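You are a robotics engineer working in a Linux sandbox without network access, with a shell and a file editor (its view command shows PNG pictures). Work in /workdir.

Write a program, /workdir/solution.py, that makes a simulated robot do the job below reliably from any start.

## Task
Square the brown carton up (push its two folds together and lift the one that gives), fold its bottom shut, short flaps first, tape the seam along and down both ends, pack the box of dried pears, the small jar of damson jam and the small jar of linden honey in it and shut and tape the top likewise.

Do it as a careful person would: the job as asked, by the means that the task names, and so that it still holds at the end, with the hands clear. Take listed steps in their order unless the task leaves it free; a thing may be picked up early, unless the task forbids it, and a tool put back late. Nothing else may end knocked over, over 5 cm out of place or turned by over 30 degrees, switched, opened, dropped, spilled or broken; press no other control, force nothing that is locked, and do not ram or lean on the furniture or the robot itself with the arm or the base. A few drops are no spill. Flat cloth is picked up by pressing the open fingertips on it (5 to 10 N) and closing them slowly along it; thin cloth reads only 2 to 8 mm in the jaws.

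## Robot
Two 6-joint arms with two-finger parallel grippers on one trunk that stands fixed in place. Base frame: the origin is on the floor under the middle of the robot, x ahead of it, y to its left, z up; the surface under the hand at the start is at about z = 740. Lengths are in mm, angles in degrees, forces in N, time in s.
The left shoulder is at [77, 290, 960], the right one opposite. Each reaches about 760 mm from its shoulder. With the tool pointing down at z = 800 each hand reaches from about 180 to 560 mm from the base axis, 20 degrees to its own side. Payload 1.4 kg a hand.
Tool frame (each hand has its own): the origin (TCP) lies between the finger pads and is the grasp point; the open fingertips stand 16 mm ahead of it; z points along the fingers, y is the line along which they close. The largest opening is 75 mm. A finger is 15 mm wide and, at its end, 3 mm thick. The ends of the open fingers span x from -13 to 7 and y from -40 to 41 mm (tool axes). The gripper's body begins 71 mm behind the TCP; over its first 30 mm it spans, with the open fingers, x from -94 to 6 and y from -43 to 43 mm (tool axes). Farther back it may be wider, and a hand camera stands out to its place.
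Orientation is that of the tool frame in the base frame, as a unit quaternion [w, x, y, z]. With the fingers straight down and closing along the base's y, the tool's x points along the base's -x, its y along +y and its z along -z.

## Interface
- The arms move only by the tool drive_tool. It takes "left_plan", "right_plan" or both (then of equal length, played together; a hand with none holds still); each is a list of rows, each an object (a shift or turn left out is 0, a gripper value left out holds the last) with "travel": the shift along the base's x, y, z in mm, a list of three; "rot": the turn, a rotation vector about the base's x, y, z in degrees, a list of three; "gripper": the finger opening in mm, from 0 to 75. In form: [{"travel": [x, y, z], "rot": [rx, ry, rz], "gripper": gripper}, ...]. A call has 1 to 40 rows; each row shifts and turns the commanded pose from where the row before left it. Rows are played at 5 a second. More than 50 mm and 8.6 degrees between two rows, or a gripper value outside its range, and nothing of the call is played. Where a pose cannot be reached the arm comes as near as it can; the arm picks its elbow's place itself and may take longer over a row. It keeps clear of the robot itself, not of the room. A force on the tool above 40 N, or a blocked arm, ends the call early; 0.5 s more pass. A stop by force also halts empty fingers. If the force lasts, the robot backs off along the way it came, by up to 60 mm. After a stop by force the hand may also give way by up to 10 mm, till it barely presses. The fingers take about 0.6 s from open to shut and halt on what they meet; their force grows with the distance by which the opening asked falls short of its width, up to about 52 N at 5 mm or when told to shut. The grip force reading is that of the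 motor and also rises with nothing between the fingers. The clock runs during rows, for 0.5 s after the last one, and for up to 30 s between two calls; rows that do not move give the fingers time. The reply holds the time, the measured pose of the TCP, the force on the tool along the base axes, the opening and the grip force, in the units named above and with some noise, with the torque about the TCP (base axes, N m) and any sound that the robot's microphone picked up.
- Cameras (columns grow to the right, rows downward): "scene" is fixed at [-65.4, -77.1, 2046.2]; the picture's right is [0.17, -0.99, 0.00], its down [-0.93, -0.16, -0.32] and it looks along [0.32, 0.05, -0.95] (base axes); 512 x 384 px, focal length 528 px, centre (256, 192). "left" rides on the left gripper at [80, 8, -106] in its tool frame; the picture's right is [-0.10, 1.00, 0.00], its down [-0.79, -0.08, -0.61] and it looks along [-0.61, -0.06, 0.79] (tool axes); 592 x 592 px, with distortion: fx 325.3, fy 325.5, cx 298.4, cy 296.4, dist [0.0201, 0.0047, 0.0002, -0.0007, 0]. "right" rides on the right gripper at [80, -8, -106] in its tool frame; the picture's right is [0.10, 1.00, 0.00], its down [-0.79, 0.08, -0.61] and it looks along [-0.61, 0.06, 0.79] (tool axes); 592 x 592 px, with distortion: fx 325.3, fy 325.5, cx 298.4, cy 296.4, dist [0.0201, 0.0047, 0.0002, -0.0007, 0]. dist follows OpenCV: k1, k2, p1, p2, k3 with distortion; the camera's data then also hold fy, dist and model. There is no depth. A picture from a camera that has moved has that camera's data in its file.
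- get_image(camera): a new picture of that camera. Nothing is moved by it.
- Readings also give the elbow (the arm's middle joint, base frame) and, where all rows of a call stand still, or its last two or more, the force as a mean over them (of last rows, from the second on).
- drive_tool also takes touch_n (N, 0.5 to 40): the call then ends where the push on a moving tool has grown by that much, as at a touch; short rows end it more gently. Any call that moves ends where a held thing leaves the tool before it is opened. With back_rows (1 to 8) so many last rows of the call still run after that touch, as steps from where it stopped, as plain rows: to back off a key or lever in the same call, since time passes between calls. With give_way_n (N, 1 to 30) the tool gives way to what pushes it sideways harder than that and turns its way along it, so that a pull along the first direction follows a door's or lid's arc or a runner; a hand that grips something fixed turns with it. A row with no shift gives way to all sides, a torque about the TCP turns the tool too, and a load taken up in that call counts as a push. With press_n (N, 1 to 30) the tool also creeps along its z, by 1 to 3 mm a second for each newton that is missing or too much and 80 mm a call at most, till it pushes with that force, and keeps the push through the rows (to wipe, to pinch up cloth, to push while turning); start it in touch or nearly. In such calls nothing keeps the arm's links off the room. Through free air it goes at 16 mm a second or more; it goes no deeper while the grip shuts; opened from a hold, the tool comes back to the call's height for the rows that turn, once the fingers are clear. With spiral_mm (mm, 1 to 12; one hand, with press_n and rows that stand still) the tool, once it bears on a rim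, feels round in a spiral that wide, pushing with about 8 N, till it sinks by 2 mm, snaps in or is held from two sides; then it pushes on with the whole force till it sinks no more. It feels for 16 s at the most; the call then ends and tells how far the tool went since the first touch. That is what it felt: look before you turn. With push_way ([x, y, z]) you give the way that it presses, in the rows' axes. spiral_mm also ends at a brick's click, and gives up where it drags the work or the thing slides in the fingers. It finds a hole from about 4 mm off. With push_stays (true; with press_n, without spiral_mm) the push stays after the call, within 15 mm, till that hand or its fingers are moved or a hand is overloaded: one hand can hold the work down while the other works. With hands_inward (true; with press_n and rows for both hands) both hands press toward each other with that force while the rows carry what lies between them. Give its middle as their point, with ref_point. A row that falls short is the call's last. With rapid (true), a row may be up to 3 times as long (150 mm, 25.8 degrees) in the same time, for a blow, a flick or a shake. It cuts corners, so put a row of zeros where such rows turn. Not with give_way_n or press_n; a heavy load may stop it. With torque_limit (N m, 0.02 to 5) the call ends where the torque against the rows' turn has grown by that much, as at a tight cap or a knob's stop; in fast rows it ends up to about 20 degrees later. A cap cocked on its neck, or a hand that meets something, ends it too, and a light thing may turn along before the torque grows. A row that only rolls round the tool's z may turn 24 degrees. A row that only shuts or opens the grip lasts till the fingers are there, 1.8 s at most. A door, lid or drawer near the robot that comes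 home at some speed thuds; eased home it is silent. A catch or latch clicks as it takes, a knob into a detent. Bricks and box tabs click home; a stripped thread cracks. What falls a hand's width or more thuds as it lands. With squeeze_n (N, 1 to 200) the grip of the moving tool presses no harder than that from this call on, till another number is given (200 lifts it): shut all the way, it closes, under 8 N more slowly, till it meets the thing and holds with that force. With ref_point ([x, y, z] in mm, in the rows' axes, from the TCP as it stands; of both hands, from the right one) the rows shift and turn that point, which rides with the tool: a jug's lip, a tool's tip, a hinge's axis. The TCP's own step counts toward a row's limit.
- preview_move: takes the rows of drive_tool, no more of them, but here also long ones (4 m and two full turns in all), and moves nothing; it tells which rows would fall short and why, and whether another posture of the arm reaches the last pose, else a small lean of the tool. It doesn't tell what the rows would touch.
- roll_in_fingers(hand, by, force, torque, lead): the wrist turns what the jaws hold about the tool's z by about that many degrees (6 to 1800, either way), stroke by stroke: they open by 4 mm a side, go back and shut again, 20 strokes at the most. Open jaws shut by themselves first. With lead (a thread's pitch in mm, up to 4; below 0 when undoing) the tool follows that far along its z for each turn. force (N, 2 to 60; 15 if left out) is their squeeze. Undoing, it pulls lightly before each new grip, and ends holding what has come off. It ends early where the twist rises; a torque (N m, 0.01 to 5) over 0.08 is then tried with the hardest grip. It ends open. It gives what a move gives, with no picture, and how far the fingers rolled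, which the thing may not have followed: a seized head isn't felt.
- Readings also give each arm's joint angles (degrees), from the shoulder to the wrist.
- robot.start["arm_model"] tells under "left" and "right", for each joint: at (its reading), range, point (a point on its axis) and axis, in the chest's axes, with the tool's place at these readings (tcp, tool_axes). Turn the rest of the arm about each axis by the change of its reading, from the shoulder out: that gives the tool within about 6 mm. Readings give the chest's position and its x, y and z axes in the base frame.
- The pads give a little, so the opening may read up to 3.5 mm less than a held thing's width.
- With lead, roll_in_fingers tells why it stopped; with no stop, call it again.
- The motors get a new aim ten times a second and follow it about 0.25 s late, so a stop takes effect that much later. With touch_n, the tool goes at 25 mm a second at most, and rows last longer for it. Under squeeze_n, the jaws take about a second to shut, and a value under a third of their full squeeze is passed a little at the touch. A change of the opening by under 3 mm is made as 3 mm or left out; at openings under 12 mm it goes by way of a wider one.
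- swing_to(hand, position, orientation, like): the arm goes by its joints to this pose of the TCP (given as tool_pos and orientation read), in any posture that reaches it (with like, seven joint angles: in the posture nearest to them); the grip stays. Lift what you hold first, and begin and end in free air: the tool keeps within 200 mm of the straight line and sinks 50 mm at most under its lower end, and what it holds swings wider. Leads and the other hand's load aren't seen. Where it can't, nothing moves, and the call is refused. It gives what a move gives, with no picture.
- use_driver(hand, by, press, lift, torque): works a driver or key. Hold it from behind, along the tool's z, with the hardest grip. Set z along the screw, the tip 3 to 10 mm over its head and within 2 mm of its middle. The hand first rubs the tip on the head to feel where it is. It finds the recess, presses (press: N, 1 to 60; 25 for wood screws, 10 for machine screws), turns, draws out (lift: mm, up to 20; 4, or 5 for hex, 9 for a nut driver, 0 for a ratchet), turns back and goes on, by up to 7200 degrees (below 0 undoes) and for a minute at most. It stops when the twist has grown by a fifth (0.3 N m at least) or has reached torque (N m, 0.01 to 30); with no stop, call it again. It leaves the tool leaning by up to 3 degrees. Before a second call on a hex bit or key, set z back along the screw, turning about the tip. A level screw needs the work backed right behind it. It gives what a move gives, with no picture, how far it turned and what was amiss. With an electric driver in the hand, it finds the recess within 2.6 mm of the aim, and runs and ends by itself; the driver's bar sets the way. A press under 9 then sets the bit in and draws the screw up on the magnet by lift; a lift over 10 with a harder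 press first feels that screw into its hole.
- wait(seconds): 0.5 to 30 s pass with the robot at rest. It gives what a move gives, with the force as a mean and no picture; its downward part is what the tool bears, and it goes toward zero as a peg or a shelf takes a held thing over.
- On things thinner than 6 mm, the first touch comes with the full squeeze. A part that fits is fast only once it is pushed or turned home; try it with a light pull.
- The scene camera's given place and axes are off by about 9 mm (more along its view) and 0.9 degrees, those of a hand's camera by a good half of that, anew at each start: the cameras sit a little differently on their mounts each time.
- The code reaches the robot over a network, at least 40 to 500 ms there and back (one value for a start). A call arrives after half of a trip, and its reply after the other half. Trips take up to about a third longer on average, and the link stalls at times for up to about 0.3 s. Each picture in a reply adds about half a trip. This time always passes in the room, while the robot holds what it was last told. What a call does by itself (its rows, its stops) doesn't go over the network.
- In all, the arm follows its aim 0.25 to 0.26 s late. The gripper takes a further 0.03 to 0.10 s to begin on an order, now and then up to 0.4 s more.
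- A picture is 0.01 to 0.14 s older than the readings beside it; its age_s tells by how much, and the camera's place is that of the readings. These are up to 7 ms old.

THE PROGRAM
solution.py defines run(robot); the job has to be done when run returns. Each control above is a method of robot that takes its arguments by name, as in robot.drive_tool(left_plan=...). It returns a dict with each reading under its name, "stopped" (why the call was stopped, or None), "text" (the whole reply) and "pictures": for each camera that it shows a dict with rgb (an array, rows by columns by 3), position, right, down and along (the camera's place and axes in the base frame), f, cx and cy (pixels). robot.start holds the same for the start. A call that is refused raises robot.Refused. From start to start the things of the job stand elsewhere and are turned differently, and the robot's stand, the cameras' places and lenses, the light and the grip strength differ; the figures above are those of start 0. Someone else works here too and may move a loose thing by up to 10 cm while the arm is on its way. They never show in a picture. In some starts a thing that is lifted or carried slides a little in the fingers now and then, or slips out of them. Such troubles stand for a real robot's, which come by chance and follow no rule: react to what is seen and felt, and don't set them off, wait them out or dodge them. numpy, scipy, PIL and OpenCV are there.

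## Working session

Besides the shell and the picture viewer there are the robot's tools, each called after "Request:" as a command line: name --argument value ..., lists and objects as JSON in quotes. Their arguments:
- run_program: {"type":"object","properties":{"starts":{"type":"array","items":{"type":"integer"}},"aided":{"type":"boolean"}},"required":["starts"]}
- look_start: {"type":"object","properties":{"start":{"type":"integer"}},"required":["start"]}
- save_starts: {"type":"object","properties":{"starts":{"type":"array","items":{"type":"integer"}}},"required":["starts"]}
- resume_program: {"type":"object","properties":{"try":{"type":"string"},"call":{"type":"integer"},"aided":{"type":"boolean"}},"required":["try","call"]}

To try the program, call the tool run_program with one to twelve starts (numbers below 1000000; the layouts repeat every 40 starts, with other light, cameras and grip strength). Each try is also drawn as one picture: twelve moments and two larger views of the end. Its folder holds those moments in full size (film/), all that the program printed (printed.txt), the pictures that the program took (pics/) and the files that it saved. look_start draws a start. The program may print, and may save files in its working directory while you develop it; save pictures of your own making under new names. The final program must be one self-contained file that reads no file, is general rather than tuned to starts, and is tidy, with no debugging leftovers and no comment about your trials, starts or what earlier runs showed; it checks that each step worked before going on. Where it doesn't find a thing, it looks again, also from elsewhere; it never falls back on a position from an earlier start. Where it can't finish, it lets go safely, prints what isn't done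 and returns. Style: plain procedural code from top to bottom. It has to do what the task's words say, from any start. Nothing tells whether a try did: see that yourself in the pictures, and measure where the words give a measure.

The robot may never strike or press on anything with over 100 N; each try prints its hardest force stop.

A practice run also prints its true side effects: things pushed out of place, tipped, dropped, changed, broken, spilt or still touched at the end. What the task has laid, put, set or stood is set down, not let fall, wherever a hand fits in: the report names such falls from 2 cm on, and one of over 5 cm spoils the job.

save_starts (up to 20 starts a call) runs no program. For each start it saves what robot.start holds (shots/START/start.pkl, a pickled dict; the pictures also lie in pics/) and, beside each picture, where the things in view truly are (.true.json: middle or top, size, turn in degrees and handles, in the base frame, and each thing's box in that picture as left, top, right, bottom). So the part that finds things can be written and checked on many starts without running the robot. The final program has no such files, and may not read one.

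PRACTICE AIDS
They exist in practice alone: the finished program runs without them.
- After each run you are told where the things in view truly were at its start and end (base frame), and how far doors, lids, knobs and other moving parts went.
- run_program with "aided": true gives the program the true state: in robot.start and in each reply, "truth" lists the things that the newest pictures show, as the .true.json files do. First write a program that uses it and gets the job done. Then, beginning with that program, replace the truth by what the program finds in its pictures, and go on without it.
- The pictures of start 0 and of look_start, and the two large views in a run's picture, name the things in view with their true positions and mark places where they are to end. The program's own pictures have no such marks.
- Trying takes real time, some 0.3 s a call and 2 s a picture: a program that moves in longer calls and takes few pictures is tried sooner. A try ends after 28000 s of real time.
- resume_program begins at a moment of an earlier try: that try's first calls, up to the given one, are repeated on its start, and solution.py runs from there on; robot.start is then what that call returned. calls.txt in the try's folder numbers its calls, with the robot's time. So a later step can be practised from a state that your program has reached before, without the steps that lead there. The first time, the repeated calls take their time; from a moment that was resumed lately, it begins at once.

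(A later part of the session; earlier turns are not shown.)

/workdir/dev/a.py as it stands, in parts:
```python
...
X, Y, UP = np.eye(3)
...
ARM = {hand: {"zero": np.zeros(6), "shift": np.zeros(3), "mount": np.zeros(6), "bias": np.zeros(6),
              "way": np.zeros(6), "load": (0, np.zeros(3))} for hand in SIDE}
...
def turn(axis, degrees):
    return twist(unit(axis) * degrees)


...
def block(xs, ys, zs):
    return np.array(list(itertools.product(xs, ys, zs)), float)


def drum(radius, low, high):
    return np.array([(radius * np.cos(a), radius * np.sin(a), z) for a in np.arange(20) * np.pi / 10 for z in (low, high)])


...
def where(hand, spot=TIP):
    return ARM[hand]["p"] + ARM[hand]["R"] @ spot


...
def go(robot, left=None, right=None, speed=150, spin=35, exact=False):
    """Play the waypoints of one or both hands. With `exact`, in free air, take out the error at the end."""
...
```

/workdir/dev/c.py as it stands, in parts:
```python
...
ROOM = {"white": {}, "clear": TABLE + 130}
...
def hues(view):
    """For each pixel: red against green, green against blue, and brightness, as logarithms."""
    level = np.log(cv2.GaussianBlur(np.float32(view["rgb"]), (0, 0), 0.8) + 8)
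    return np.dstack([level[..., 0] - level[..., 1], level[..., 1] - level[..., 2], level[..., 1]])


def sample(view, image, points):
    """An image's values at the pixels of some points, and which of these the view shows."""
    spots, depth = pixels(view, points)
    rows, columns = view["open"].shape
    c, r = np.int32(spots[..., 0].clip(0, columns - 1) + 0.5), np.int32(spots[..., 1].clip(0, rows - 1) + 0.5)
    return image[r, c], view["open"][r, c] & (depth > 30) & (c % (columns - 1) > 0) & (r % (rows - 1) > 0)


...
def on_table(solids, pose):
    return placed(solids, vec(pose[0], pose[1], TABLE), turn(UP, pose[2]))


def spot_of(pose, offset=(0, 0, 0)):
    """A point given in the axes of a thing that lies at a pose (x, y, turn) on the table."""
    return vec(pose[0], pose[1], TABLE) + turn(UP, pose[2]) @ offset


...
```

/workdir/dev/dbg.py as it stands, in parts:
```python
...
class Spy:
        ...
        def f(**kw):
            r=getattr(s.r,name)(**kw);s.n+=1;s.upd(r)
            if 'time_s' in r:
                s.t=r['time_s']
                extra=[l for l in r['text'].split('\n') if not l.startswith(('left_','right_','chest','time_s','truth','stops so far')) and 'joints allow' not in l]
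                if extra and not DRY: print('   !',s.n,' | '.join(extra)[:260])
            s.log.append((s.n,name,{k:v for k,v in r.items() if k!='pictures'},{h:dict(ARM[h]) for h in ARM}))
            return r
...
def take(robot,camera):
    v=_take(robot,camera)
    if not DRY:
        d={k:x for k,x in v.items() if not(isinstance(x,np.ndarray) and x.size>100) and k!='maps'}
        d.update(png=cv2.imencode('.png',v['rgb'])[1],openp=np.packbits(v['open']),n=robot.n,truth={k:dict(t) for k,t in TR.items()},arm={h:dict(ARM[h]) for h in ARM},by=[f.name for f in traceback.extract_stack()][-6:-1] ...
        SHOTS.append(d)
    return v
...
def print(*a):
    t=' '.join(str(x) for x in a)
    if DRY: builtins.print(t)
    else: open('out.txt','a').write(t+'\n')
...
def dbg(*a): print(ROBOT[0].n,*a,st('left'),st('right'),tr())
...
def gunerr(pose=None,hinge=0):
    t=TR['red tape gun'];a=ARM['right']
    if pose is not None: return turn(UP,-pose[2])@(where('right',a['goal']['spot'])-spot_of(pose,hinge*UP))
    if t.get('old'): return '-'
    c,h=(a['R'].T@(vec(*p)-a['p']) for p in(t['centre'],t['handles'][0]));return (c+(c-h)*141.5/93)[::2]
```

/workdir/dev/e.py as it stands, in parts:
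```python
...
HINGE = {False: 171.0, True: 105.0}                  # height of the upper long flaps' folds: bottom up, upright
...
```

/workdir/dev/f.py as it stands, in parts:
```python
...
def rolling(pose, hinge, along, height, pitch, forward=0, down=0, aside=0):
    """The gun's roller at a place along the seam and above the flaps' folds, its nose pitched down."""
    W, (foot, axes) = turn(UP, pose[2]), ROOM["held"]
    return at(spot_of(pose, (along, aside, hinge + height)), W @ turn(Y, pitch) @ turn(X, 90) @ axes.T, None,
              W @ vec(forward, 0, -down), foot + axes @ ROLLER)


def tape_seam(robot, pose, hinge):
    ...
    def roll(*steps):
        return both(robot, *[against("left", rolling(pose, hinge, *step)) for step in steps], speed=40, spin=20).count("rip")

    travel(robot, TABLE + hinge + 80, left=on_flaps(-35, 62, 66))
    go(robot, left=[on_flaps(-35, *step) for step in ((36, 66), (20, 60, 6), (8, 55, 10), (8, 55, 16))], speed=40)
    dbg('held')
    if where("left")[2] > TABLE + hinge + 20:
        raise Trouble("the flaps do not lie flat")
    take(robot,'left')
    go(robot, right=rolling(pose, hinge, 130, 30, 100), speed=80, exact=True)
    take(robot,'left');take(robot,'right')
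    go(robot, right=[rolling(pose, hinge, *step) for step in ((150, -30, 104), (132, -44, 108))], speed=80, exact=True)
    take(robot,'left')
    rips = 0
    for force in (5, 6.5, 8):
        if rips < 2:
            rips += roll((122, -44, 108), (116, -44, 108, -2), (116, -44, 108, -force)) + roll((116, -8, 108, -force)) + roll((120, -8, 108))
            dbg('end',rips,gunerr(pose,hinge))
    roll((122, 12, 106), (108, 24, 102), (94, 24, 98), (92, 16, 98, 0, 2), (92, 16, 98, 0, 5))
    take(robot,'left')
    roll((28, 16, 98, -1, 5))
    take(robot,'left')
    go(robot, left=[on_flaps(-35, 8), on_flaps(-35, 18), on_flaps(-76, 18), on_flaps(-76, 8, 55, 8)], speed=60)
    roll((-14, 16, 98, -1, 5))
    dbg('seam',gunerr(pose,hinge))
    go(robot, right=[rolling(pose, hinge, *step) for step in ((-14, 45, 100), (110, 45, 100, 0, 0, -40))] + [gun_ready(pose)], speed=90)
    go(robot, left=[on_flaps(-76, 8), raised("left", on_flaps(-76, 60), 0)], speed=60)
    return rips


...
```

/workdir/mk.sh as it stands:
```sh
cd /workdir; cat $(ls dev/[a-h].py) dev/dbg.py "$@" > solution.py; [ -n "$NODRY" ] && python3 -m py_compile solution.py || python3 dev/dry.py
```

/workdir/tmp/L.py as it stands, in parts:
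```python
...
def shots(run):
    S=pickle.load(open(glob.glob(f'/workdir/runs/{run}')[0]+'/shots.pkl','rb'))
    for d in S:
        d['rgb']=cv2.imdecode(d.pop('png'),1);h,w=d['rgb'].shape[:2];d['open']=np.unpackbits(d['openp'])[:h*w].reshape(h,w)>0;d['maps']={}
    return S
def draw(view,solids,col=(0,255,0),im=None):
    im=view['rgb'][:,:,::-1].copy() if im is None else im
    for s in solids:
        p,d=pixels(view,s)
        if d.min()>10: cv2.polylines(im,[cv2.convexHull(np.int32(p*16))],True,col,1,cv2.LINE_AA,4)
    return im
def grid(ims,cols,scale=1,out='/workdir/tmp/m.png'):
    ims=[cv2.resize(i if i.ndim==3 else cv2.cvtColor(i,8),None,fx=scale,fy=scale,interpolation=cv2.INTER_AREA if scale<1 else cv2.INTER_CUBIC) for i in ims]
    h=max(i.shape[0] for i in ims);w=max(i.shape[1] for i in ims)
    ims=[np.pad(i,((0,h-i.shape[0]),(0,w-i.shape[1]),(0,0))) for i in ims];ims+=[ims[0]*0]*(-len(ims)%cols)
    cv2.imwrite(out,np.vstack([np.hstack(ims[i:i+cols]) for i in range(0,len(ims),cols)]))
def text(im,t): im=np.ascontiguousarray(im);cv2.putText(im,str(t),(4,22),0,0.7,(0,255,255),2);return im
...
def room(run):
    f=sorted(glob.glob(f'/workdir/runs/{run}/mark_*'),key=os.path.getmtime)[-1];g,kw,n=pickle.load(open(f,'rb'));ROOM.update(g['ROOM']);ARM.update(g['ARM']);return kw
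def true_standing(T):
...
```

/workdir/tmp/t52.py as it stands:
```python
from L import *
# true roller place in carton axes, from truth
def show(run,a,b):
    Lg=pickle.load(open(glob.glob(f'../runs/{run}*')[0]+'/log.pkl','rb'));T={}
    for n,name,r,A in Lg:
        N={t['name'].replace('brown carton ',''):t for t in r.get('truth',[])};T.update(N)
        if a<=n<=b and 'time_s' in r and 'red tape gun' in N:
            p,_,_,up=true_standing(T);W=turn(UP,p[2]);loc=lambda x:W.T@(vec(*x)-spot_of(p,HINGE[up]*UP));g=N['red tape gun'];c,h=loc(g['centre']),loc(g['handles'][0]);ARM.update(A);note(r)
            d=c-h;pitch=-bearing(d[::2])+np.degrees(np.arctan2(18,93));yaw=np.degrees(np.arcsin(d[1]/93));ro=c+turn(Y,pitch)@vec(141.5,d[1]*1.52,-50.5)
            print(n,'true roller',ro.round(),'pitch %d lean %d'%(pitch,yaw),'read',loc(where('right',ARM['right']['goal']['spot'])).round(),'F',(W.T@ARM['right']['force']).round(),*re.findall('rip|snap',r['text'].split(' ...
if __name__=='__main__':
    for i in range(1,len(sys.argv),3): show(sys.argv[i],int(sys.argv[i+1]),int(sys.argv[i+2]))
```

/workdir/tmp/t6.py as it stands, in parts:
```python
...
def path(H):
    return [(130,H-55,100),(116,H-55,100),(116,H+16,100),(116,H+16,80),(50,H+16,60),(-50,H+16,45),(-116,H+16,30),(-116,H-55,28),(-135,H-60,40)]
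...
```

```bash
cd /workdir && cat tmp/ed.py && python3 - <<'E'
import sys;sys.path.insert(0,'tmp')
s=open('dev/f.py').read()
s=s.replace("""    roll((-14, 16, 120, 0, 3))
    roll((-14, 18, 130, 0, 2))
    roll((-14, 20, 140, 0, 2))
    dbg('cut',gunerr(pose,hinge))
""","")
s=s.replace("((-8, 45, 120), (110, 45, 100, 0, 0, -40))","((-14, 45, 100), (110, 45, 100, 0, 0, -40))")
s=s.replace("""    go(robot, right=[rolling(pose, hinge, *step) for step in ((150, -30, 104), (132, -44, 108))], speed=80, exact=True)
""","""    take(robot,'left')
    go(robot, right=rolling(pose, hinge, 130, 30, 100), speed=80, exact=True)
    take(robot,'left');take(robot,'right')
    go(robot, right=[rolling(pose, hinge, *step) for step in ((150, -30, 104), (132, -44, 108))], speed=80, exact=True)
    take(robot,'left')
""")
s=s.replace("""    roll((28, 16, 98, -1, 5))
""","""    take(robot,'left')
    roll((28, 16, 98, -1, 5))
    take(robot,'left')
""")
open('dev/f.py','w').write(s)
E
sed -i 's/^LAST=.*/LAST=5/' dev/x.py; M=m3 ./mk.sh dev/x.py | tail -3
```

```text
import sys
def sub(f,*pairs):
    p='/workdir/dev/'+f+'.py';s=open(p).read()
    for a,b in zip(pairs[::2],pairs[1::2]):
        if s.count(a)!=1: print('!!',f,s.count(a),'x',a[:70]);continue
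        s=s.replace(a,b)
    open(p,'w').write(s)
def put(f,*defs):
    """replace (or append) top level functions"""
    import re
    p='/workdir/dev/'+f+'.py';s=open(p).read()
    for d in defs:
        d=d.strip('\n')+'\n';name=re.match(r'def (\w+)',d).group(1)
        m=re.search(r'^def %s\(.*?(?=^\n\n\S|\Z)'%name,s,re.S|re.M)
        s=s[:m.start()]+d+s[m.end():] if m else s.rstrip('\n')+'\n\n\n'+d
    open(p,'w').write(s)
def cut(f,*names):
    import re
    p='/workdir/dev/'+f+'.py';s=open(p).read()
    for name in names:
        s,n=re.subn(r'^def %s\(.*?(^\n\n(?=\S)|\Z)'%name,'',s,1,re.S|re.M)
        if not n: print('!! no',name)
    open(p,'w').write(s)
ALL DONE
dry left [-10. -18.  45.  24.  43. -35.] [ 50.  49. 117.  81. 111.  43.] t=237
dry right [-39. -20.  51. -52.  30. -84.] [ 37.  43. 134.  81.  99.  91.] t=237
```

```bash
cd /workdir && sed -i 's/^LAST=.*/LAST=4/' dev/x.py; NODRY=1 ./mk.sh dev/x.py
```

```text
(no output)
```

Request:
resume_program --try "076_start36" --call 221 --aided true

```text
start 36: the program ran to its end; ended at 719 s after 152 calls; force stops 0; side effects: none; picture: runs/078_start36/film.png
truly, at the start (base frame, mm): brown carton middle [396.0, -208.0, 742.0], turned -76.0 degrees; box of dried pears middle [406.0, 32.0, 770.0], turned -81.0 degrees; brown carton inside top [352.0, -219.0, 813.0], turned -76.0 degrees; small jar of damson jam middle [570.0, -117.0, 776.0], turned -27.0 degrees; small jar of linden honey middle [272.0, 84.0, 776.0], turned 138.0 degrees; brown carton back bottom flap middle [345.0, -365.0, 751.0], turned to 0.0 degrees (shut 90.0, open 0.0); brown carton front bottom flap middle [312.0, -229.0, 742.0], turned to 0.0 degrees (shut 90.0, open 0.0); brown carton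 left bottom flap middle [308.0, -199.0, 748.0], turned to 0.0 degrees (shut 90.0, open 0.0); brown carton back wall middle [429.0, -344.0, 751.0], turned to 178.0 degrees (shut 90.0, open 0.0); brown carton left wall middle [389.0, -179.0, 748.0], turned to 2.0 degrees (shut 90.0, open 0.0); brown carton back top flap middle [513.0, -324.0, 751.0], turned to 0.0 degrees (shut 90.0, open 0.0); brown carton front top flap middle [480.0, -188.0, 742.0], turned to 0.0 degrees (shut 90.0, open 0.0); brown carton left top flap middle [469.0, -160.0, 748.0], turned to 0.0 degrees (shut 90.0, open 0.0); red tape gun middle [403.0, -588.0, 769.0], turned -12.0 degrees; carton leaflet middle [778.0, -313.0, 873.0], turned -93.0 degrees
truly, at the end (base frame, mm): brown carton middle [365.0, -127.0, 861.0], turned -53.0 degrees; box of dried pears middle [396.0, 294.0, 770.0], turned -104.0 degrees; brown carton inside top [423.0, -84.0, 906.0], turned -53.0 degrees; small jar of damson jam middle [516.0, 327.0, 776.0], turned -14.0 degrees; small jar of linden honey middle [297.0, 323.0, 776.0], turned -170.0 degrees; brown carton left bottom flap middle [384.0, -34.0, 908.0], turned to 90.0 degrees (shut 90.0, open 0.0); brown carton front bottom flap middle [394.0, -105.0, 912.0], turned to 90.3 degrees (shut 90.0, open 0.0); brown carton left wall middle [364.0, -5.0, 861.0], turned to 87.4 degrees (shut 90.0, open 0.0); brown carton back bottom flap middle [455.0, -67.0, 912.0], turned to 89.5 degrees (shut 90.0, open 0.0); brown carton right bottom flap middle [466.0, -138.0, 908.0], turned to 90.0 degrees (shut 90.0, open 0.0); brown carton back wall middle [484.0, -45.0, 861.0], turned to 92.6 degrees (shut 90.0, open 0.0); brown carton right wall middle [486.0, -168.0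, 861.0], turned to 87.4 degrees (shut 90.0, open 0.0); brown carton left top flap middle [364.0, -5.0, 779.0], turned to 0.0 degrees (shut 90.0, open 0.0); brown carton front top flap middle [366.0, -127.0, 775.0], turned to 0.2 degrees (shut 90.0, open 0.0); brown carton back top flap middle [483.0, -46.0, 775.0], turned to 2.1 degrees (shut 90.0, open 0.0); red tape gun middle [441.0, -456.0, 769.0], turned 53.0 degrees
truly, parts that move: brown carton back bottom flap turns from 90 (shut) to 0 (open) degrees: 0 at the start, 0 to 89.5 on the way, 89.5 at the end; brown carton front bottom flap turns from 90 (shut) to 0 (open) degrees: 0 at the start, 0 to 90.3 on the way, 90.3 at the end; brown carton left bottom flap turns from 90 (shut) to 0 (open) degrees: 0 at the start, 0 to 90 on the way, 90 at the end; brown carton back wall turns from 90 (shut) to 0 (open) degrees: 178 at the start, 92.6 to 178 on the way, 92.6 at the end; brown carton left wall turns from 90 (shut) to 0 (open) degrees: 2 at the start, 2 to 87.4 on the way, 87.4 at the end; brown carton back top flap turns from 90 (shut) to 0 (open) degrees: 0 at the start, 0 to 2.4 on the way, 2.1 at the end; brown carton front top flap turns from 90 (shut) to 0 (open) degrees: 0 at the start, 0 to 2.2 on the way, 0.2 at the end; brown carton left top flap turns from 90 (shut) to 0 (open) degrees: 0 at the start, 0 to 0 on the way, 0 at the end
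```

```bash
cd /workdir; cut -c1-200 runs/078*/out.txt | head -50
```

```text
resumed 076_start36/mark_m3.pkl
231 pick gun [ 400. -590.  -11.] err [-3.3 -1.3]
247 standing [419 -84 -53  88] 0.95 err [-1.7 -0.3  0.5] 
261 pick gun [ 418. -447.   54.] err [-1.3 -3.8]
262 gun [197.   19.  -22.4] [198.7 -11.2] L e1,-3,1 F-2,1,-2 g75 R e-6,5,-8 F-1,-1,3 g22 C[361, -124, 861] y-53 t90 Kb52 fb52 lb88 rb88 lw87
265 gun [195.7  18.5 -25.7] [192.  -4.] L e2,-3,1 F-2,0,0 g75 R e-7,6,-4 F4,-2,-4 g22 C[361, -124, 861] y-53 t90 Kb52 fb52 lb88 rb88 lw87
267 held L e0,0,1 F-1,1,17 g54 R e-6,5,-5 F4,-2,-4 g22 C[361, -124, 861] y-53 t90 Kb88 fb90 lb90 rb90 lw87
282 end 0 [127.4   0.7 -12.3] L e1,0,2 F0,2,17 g55 R e5,-5,-4 F-3,1,-5 g22 C[361, -125, 861] y-53 t90 Kb88 fb90 lb90 rb90 lw87
285 end 0 [126.5   1.8 -12.4] L e1,0,2 F0,1,17 g55 R e5,-4,-4 F-2,0,-6 g22 C[361, -125, 861] y-53 t90 Kb88 fb90 lb90 rb90 lw87
288 end 0 [126.3   1.2 -15.5] L e1,0,2 F1,1,19 g55 R e5,-4,-8 F-2,0,-6 g22 C[361, -125, 861] y-53 t90 Kb88 fb90 lb90 rb90 lw87
   ! 291 heard: rip, rip
   ! 294 heard: rip
294 seam [-33.1  -6.7   7.6] L e-5,2,0 F-3,1,13 g55 R e-17,11,-8 F4,0,-1 g22 C[361, -124, 861] y-53 t90 Kb89 fb90 lb90 rb90 lw87
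   ! 295 heard: snap
297 gun [195.5  20.8 -25.3] [194.3 -10.2] L e1,-3,0 F1,-1,-1 g55 R e-7,4,0 F1,0,-2 g22 C[363, -126, 861] y-53 t90 Kb89 fb90 lb90 rb90 lw87
310 standing [421 -86 -53  89] 0.96 err [-1.4 -0.8  0.4] 
314 taped [0 0 1 1 1 1 1 0] L e0,-5,5 F1,2,-2 g75 R e-8,3,-14 F1,0,-1 g75 C[363, -126, 861] y-53 t90 Kb89 fb90 lb90 rb90 lw87
Trouble in taping one half of the bottom: the tape did not stick all along.
314 tape line 1507 L e0,-5,5 F1,2,-2 g75 R e-8,3,-14 F1,0,-1 g75 C[363, -126, 861] y-53 t90 Kb89 fb90 lb90 rb90 lw87
326 standing [422 -87 -52  87] 0.94 err [-0.4 -1.3  0.6] 
335 pick gun [ 424. -443.   50.] err [-7.7  1.9]
336 gun [191.2  29.7   4.1] [198.9  -2. ] L e5,2,-1 F-3,1,-2 g75 R e0,0,0 F-3,0,4 g22 C[363, -126, 861] y-53 t90 Kb89 fb90 lb90 rb90 lw87
339 gun [191.4  24.7  -1.3] [191.6   4.8] L e5,1,0 F-3,0,-2 g75 R e-5,6,-3 F4,-2,-3 g22 C[363, -126, 861] y-53 t90 Kb89 fb90 lb90 rb90 lw87
341 held L e-9,9,2 F-2,3,20 g55 R e-3,5,-3 F4,-2,-4 g22 C[363, -126, 861] y-53 t90 Kb89 fb90 lb90 rb90 lw87
   ! 351 heard: rip
   ! 352 heard: rip
353 end 2 [124.2  -0.3 -10.2] L e-9,10,1 F-2,3,22 g55 R e2,-4,-2 F-4,1,-5 g22 C[363, -126, 861] y-53 t90 Kb89 fb90 lb90 rb90 lw87
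   ! 354 heard: rip
   ! 356 heard: rip, rip
   ! 359 heard: rip
359 seam [-17.3  -1.5  13.8] L e-3,4,0 F-2,1,14 g55 R e-3,2,-2 F2,-2,2 g22 C[364, -126, 861] y-53 t90 Kb89 fb90 lb90 rb90 lw87
   ! 360 heard: snap
362 gun [191.7  26.    0.4] [193.4   3.8] L e3,0,1 F1,0,-1 g55 R e0,2,-1 F1,0,-2 g22 C[365, -127, 861] y-53 t90 Kb89 fb90 lb90 rb90 lw87
372 standing [424 -89 -53  87] 0.97 err [-0.3 -3.4  0.2] 
372 taped [0 0 1 1 1 1 1 1] L e6,3,0 F-5,0,-3 g75 R e-1,-9,2 F2,0,2 g75 C[365, -127, 861] y-53 t90 Kb89 fb90 lb90 rb90 lw87
MARK m4 call 373 t=719 C[365, -127, 861] y-53 t90 Kb89 fb90 lb90 rb90 lw87
ALL DONE
END call 373 t=719 cpu=6
```

```bash
cd /workdir/tmp && cat > t53.py <<'E'
from L import *
S=[s for s in shots(sys.argv[1]) if 'tape_seam' in s['by']]
grid([text(s['rgb'][:,:,::-1],s['n']) for s in S[:6]],3,0.8)
E
python3 t53.py '078*'
```

```text
(no output)
```

View /workdir/tmp/m.png

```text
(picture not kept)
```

```bash
cd /workdir/tmp && python3 t52.py 078 266 296 078 340 361; cat > t54.py <<'E'
from L import *
S=[s for s in shots(sys.argv[1]) if 'tape_seam' in s['by'] and s['camera']=='left'];room(sys.argv[1]);ims=[]
for s in S[1:2]+S[3:5]+S[6:7]+S[8:10]:
    ARM.update(s['arm']);p,_,_,up=true_standing(s['truth']);W=turn(UP,p[2]);a=ARM['right']
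    im=draw(s,on_table([block((-100,100),(0,),(HINGE[up]+3,)),block((-102,102),(-72,72),(HINGE[up]+3,))],p))
    c=where('right',a['goal']['spot']);draw(s,[drum(12,-24,24)@(W@turn(X,90)).T+c],(255,0,0),im)
    h=hues(s)-ROOM['white']['left']
    ims+=[im[230:460,180:420],np.uint8(np.clip(np.dstack([h[...,0]*0,h[...,1]*200,h[...,0]*200]),0,255))[230:460,180:420]]
    print(s['n'],sample(s,h,np.array([c,c+30*UP,spot_of(p,(0,20,HINGE[up]))]))[0].round(2).tolist())
grid(ims,4,1.4)
E
python3 t54.py '078*'
```

```text
266 true roller [128. -97.  14.] pitch 105 lean 5 read [ 143. -112.    6.] F [ 3.  0. -3.]
267 true roller [126. -95.  15.] pitch 106 lean 6 read [ 143. -112.    5.] F [ 4.  2. -4.]
269 true roller [104.  17.  34.] pitch 105 lean 6 read [122.  -2.  23.] F [-3. -3. -5.]
270 true roller [105.  17.  33.] pitch 105 lean 7 read [122.  -3.  23.] F [-1. -0. -2.]
271 true roller [105.  14.  34.] pitch 106 lean 7 read [123.  -7.  23.] F [-0.  2. -3.]
272 true roller [105.  15.  35.] pitch 106 lean 8 read [123.  -6.  24.] F [-0.  1. -2.]
275 true roller [116.  15. -37.] pitch 113 lean 9 read [130.  -7. -49.] F [ 1. -0. -2.]
276 true roller [115.  14. -37.] pitch 113 lean 8 read [130.  -6. -49.] F [ 0. -3. -4.]
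277 true roller [116.  17. -34.] pitch 112 lean 8 read [130.  -2. -46.] F [-2. -2. -4.]
278 true roller [114.  19. -33.] pitch 113 lean 9 read [130.  -2. -46.] F [-2. -3. -3.]
280 true roller [115.  24. -33.] pitch 110 lean 10 read [128.   5. -44.] F [11.  1. -5.]
281 true roller [115.  21.  -2.] pitch 110 lean 9 read [127.   3. -12.] F [ 8. -1. -8.]
282 true roller [115.  19.  -2.] pitch 110 lean 8 read [126.   1. -12.] F [-2. -2. -5.]
283 true roller [115.  20. -34.] pitch 110 lean 9 read [127.   4. -43.] F [11. -0. -4.]
284 true roller [115.  20.  -5.] pitch 110 lean 8 read [126.   3. -14.] F [10. -1. -7.]
285 true roller [115.  20.  -2.] pitch 110 lean 9 read [126.   2. -12.] F [-2. -1. -6.]
286 true roller [114.  21. -35.] pitch 110 lean 9 read [126.   4. -44.] F [11.  0. -4.]
287 true roller [115.  20. -11.] pitch 110 lean 8 read [124.   3. -17.] F [10. -0. -8.]
288 true roller [114.  17.  -5.] pitch 111 lean 8 read [125.   1. -16.] F [-1. -1. -6.]
289 true roller [65. 13. 17.] pitch 104 lean 6 read [82. -5.  7.] F [ 1. -0.  1.]
291 true roller [-6. 11. 16.] pitch 105 lean 5 read [12. -6.  8.] F [3. 3. 0.] rip rip
293 true roller [-7. 11. 16.] pitch 105 lean 5 read [11. -7.  7.] F [2. 2. 0.]
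294 true roller [-52.  10.  16.] pitch 105 lean 5 read [-34.  -8.   8.] F [ 2.  3. -1.] rip
295 true roller [127. -97.  17.] pitch 106 lean 7 read [ 144. -112.    9.] F [-0.  0. -2.] snap
296 true roller [122. -97.  19.] pitch 106 lean 7 read [ 140. -113.   10.] F [ 0.  1. -2.]
340 true roller [ 137. -108.    9.] pitch 101 lean 1 read [ 147. -109.    7.] F [ 2.  1. -3.]
341 true roller [ 139. -108.    8.] pitch 100 lean 1 read [ 146. -109.    7.] F [ 3.  2. -4.]
343 true roller [113.   5.  30.] pitch 101 lean 3 read [127.  -1.  26.] F [-2. -2. -4.]
344 true roller [113.   7.  31.] pitch 101 lean 3 read [129.   1.  27.] F [-3. -3. -6.]
345 true roller [115.  10.  35.] pitch 101 lean 4 read [130.   2.  31.] F [-3. -3. -7.]
348 true roller [122.   7. -39.] pitch 109 lean 3 read [136.  -1. -45.] F [ 0.  0. -2.]
349 true roller [120.   6. -39.] pitch 109 lean 2 read [133.   0. -46.] F [-0. -2. -4.]
351 true roller [114.   8. -39.] pitch 108 lean 3 read [126.   3. -43.] F [ 9.  1. -6.] rip
352 true roller [115.   6.  -6.] pitch 108 lean 3 read [125.   1. -10.] F [ 7. -1. -7.] rip
353 true roller [115.   4.  -5.] pitch 108 lean 2 read [125.  -0. -10.] F [-3. -2. -5.]
354 true roller [81.  7. 16.] pitch 99 lean 3 read [95.  1. 14.] F [ 2. -0.  2.] rip
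356 true roller [14.  6. 16.] pitch 98 lean 3 read [28. -2. 15.] F [2. 3. 2.] rip rip
358 true roller [12.  4. 16.] pitch 99 lean 3 read [26. -3. 14.] F [3. 2. 2.]
359 true roller [-31.   4.  16.] pitch 99 lean 3 read [-17.  -4.  14.] F [3. 0. 2.] rip
360 true roller [ 139. -104.    9.] pitch 102 lean 3 read [ 152. -110.    7.] F [-0.  1. -2.] snap
361 true roller [ 137. -104.   10.] pitch 101 lean 3 read [ 149. -110.    9.] F [ 1.  1. -2.]
273 [[0.4300000071525574, 0.5799999833106995, -1.190000057220459], [0.4000000059604645, 0.6700000166893005, -0.7900000214576721], [0.18000000715255737, 0.1899999976158142, -0.5699999928474426]]
290 [[0.46000000834465027, 0.699999988079071, -1.350000023841858], [0.38999998569488525, 0.5199999809265137, -0.9900000095367432], [0.18000000715255737, 0.20000000298023224, -0.5600000023841858]]
292 [[0.36000001430511475, 0.5199999809265137, -1.659999966621399], [0.3400000035762787, 0.38999998569488525, -1.159999966621399], [0.3400000035762787, 0.5199999809265137, -1.8200000524520874]]
346 [[0.41999998688697815, 0.6899999976158142, -0.9900000095367432], [0.4300000071525574, 0.8899999856948853, -1.309999942779541], [0.3499999940395355, 0.5199999809265137, -0.6100000143051147]]
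355 [[0.4300000071525574, 0.7099999785423279, -0.8100000023841858], [0.41999998688697815, 0.8700000047683716, -1.2999999523162842], [0.3700000047683716, 0.550000011920929, -0.6100000143051147]]
357 [[0.38999998569488525, 0.5099999904632568, -0.9700000286102295], [0.4099999964237213, 0.9800000190734863, -1.340000033378601], [0.4000000059604645, 0.8199999928474426, -0.7099999785423279]]
```

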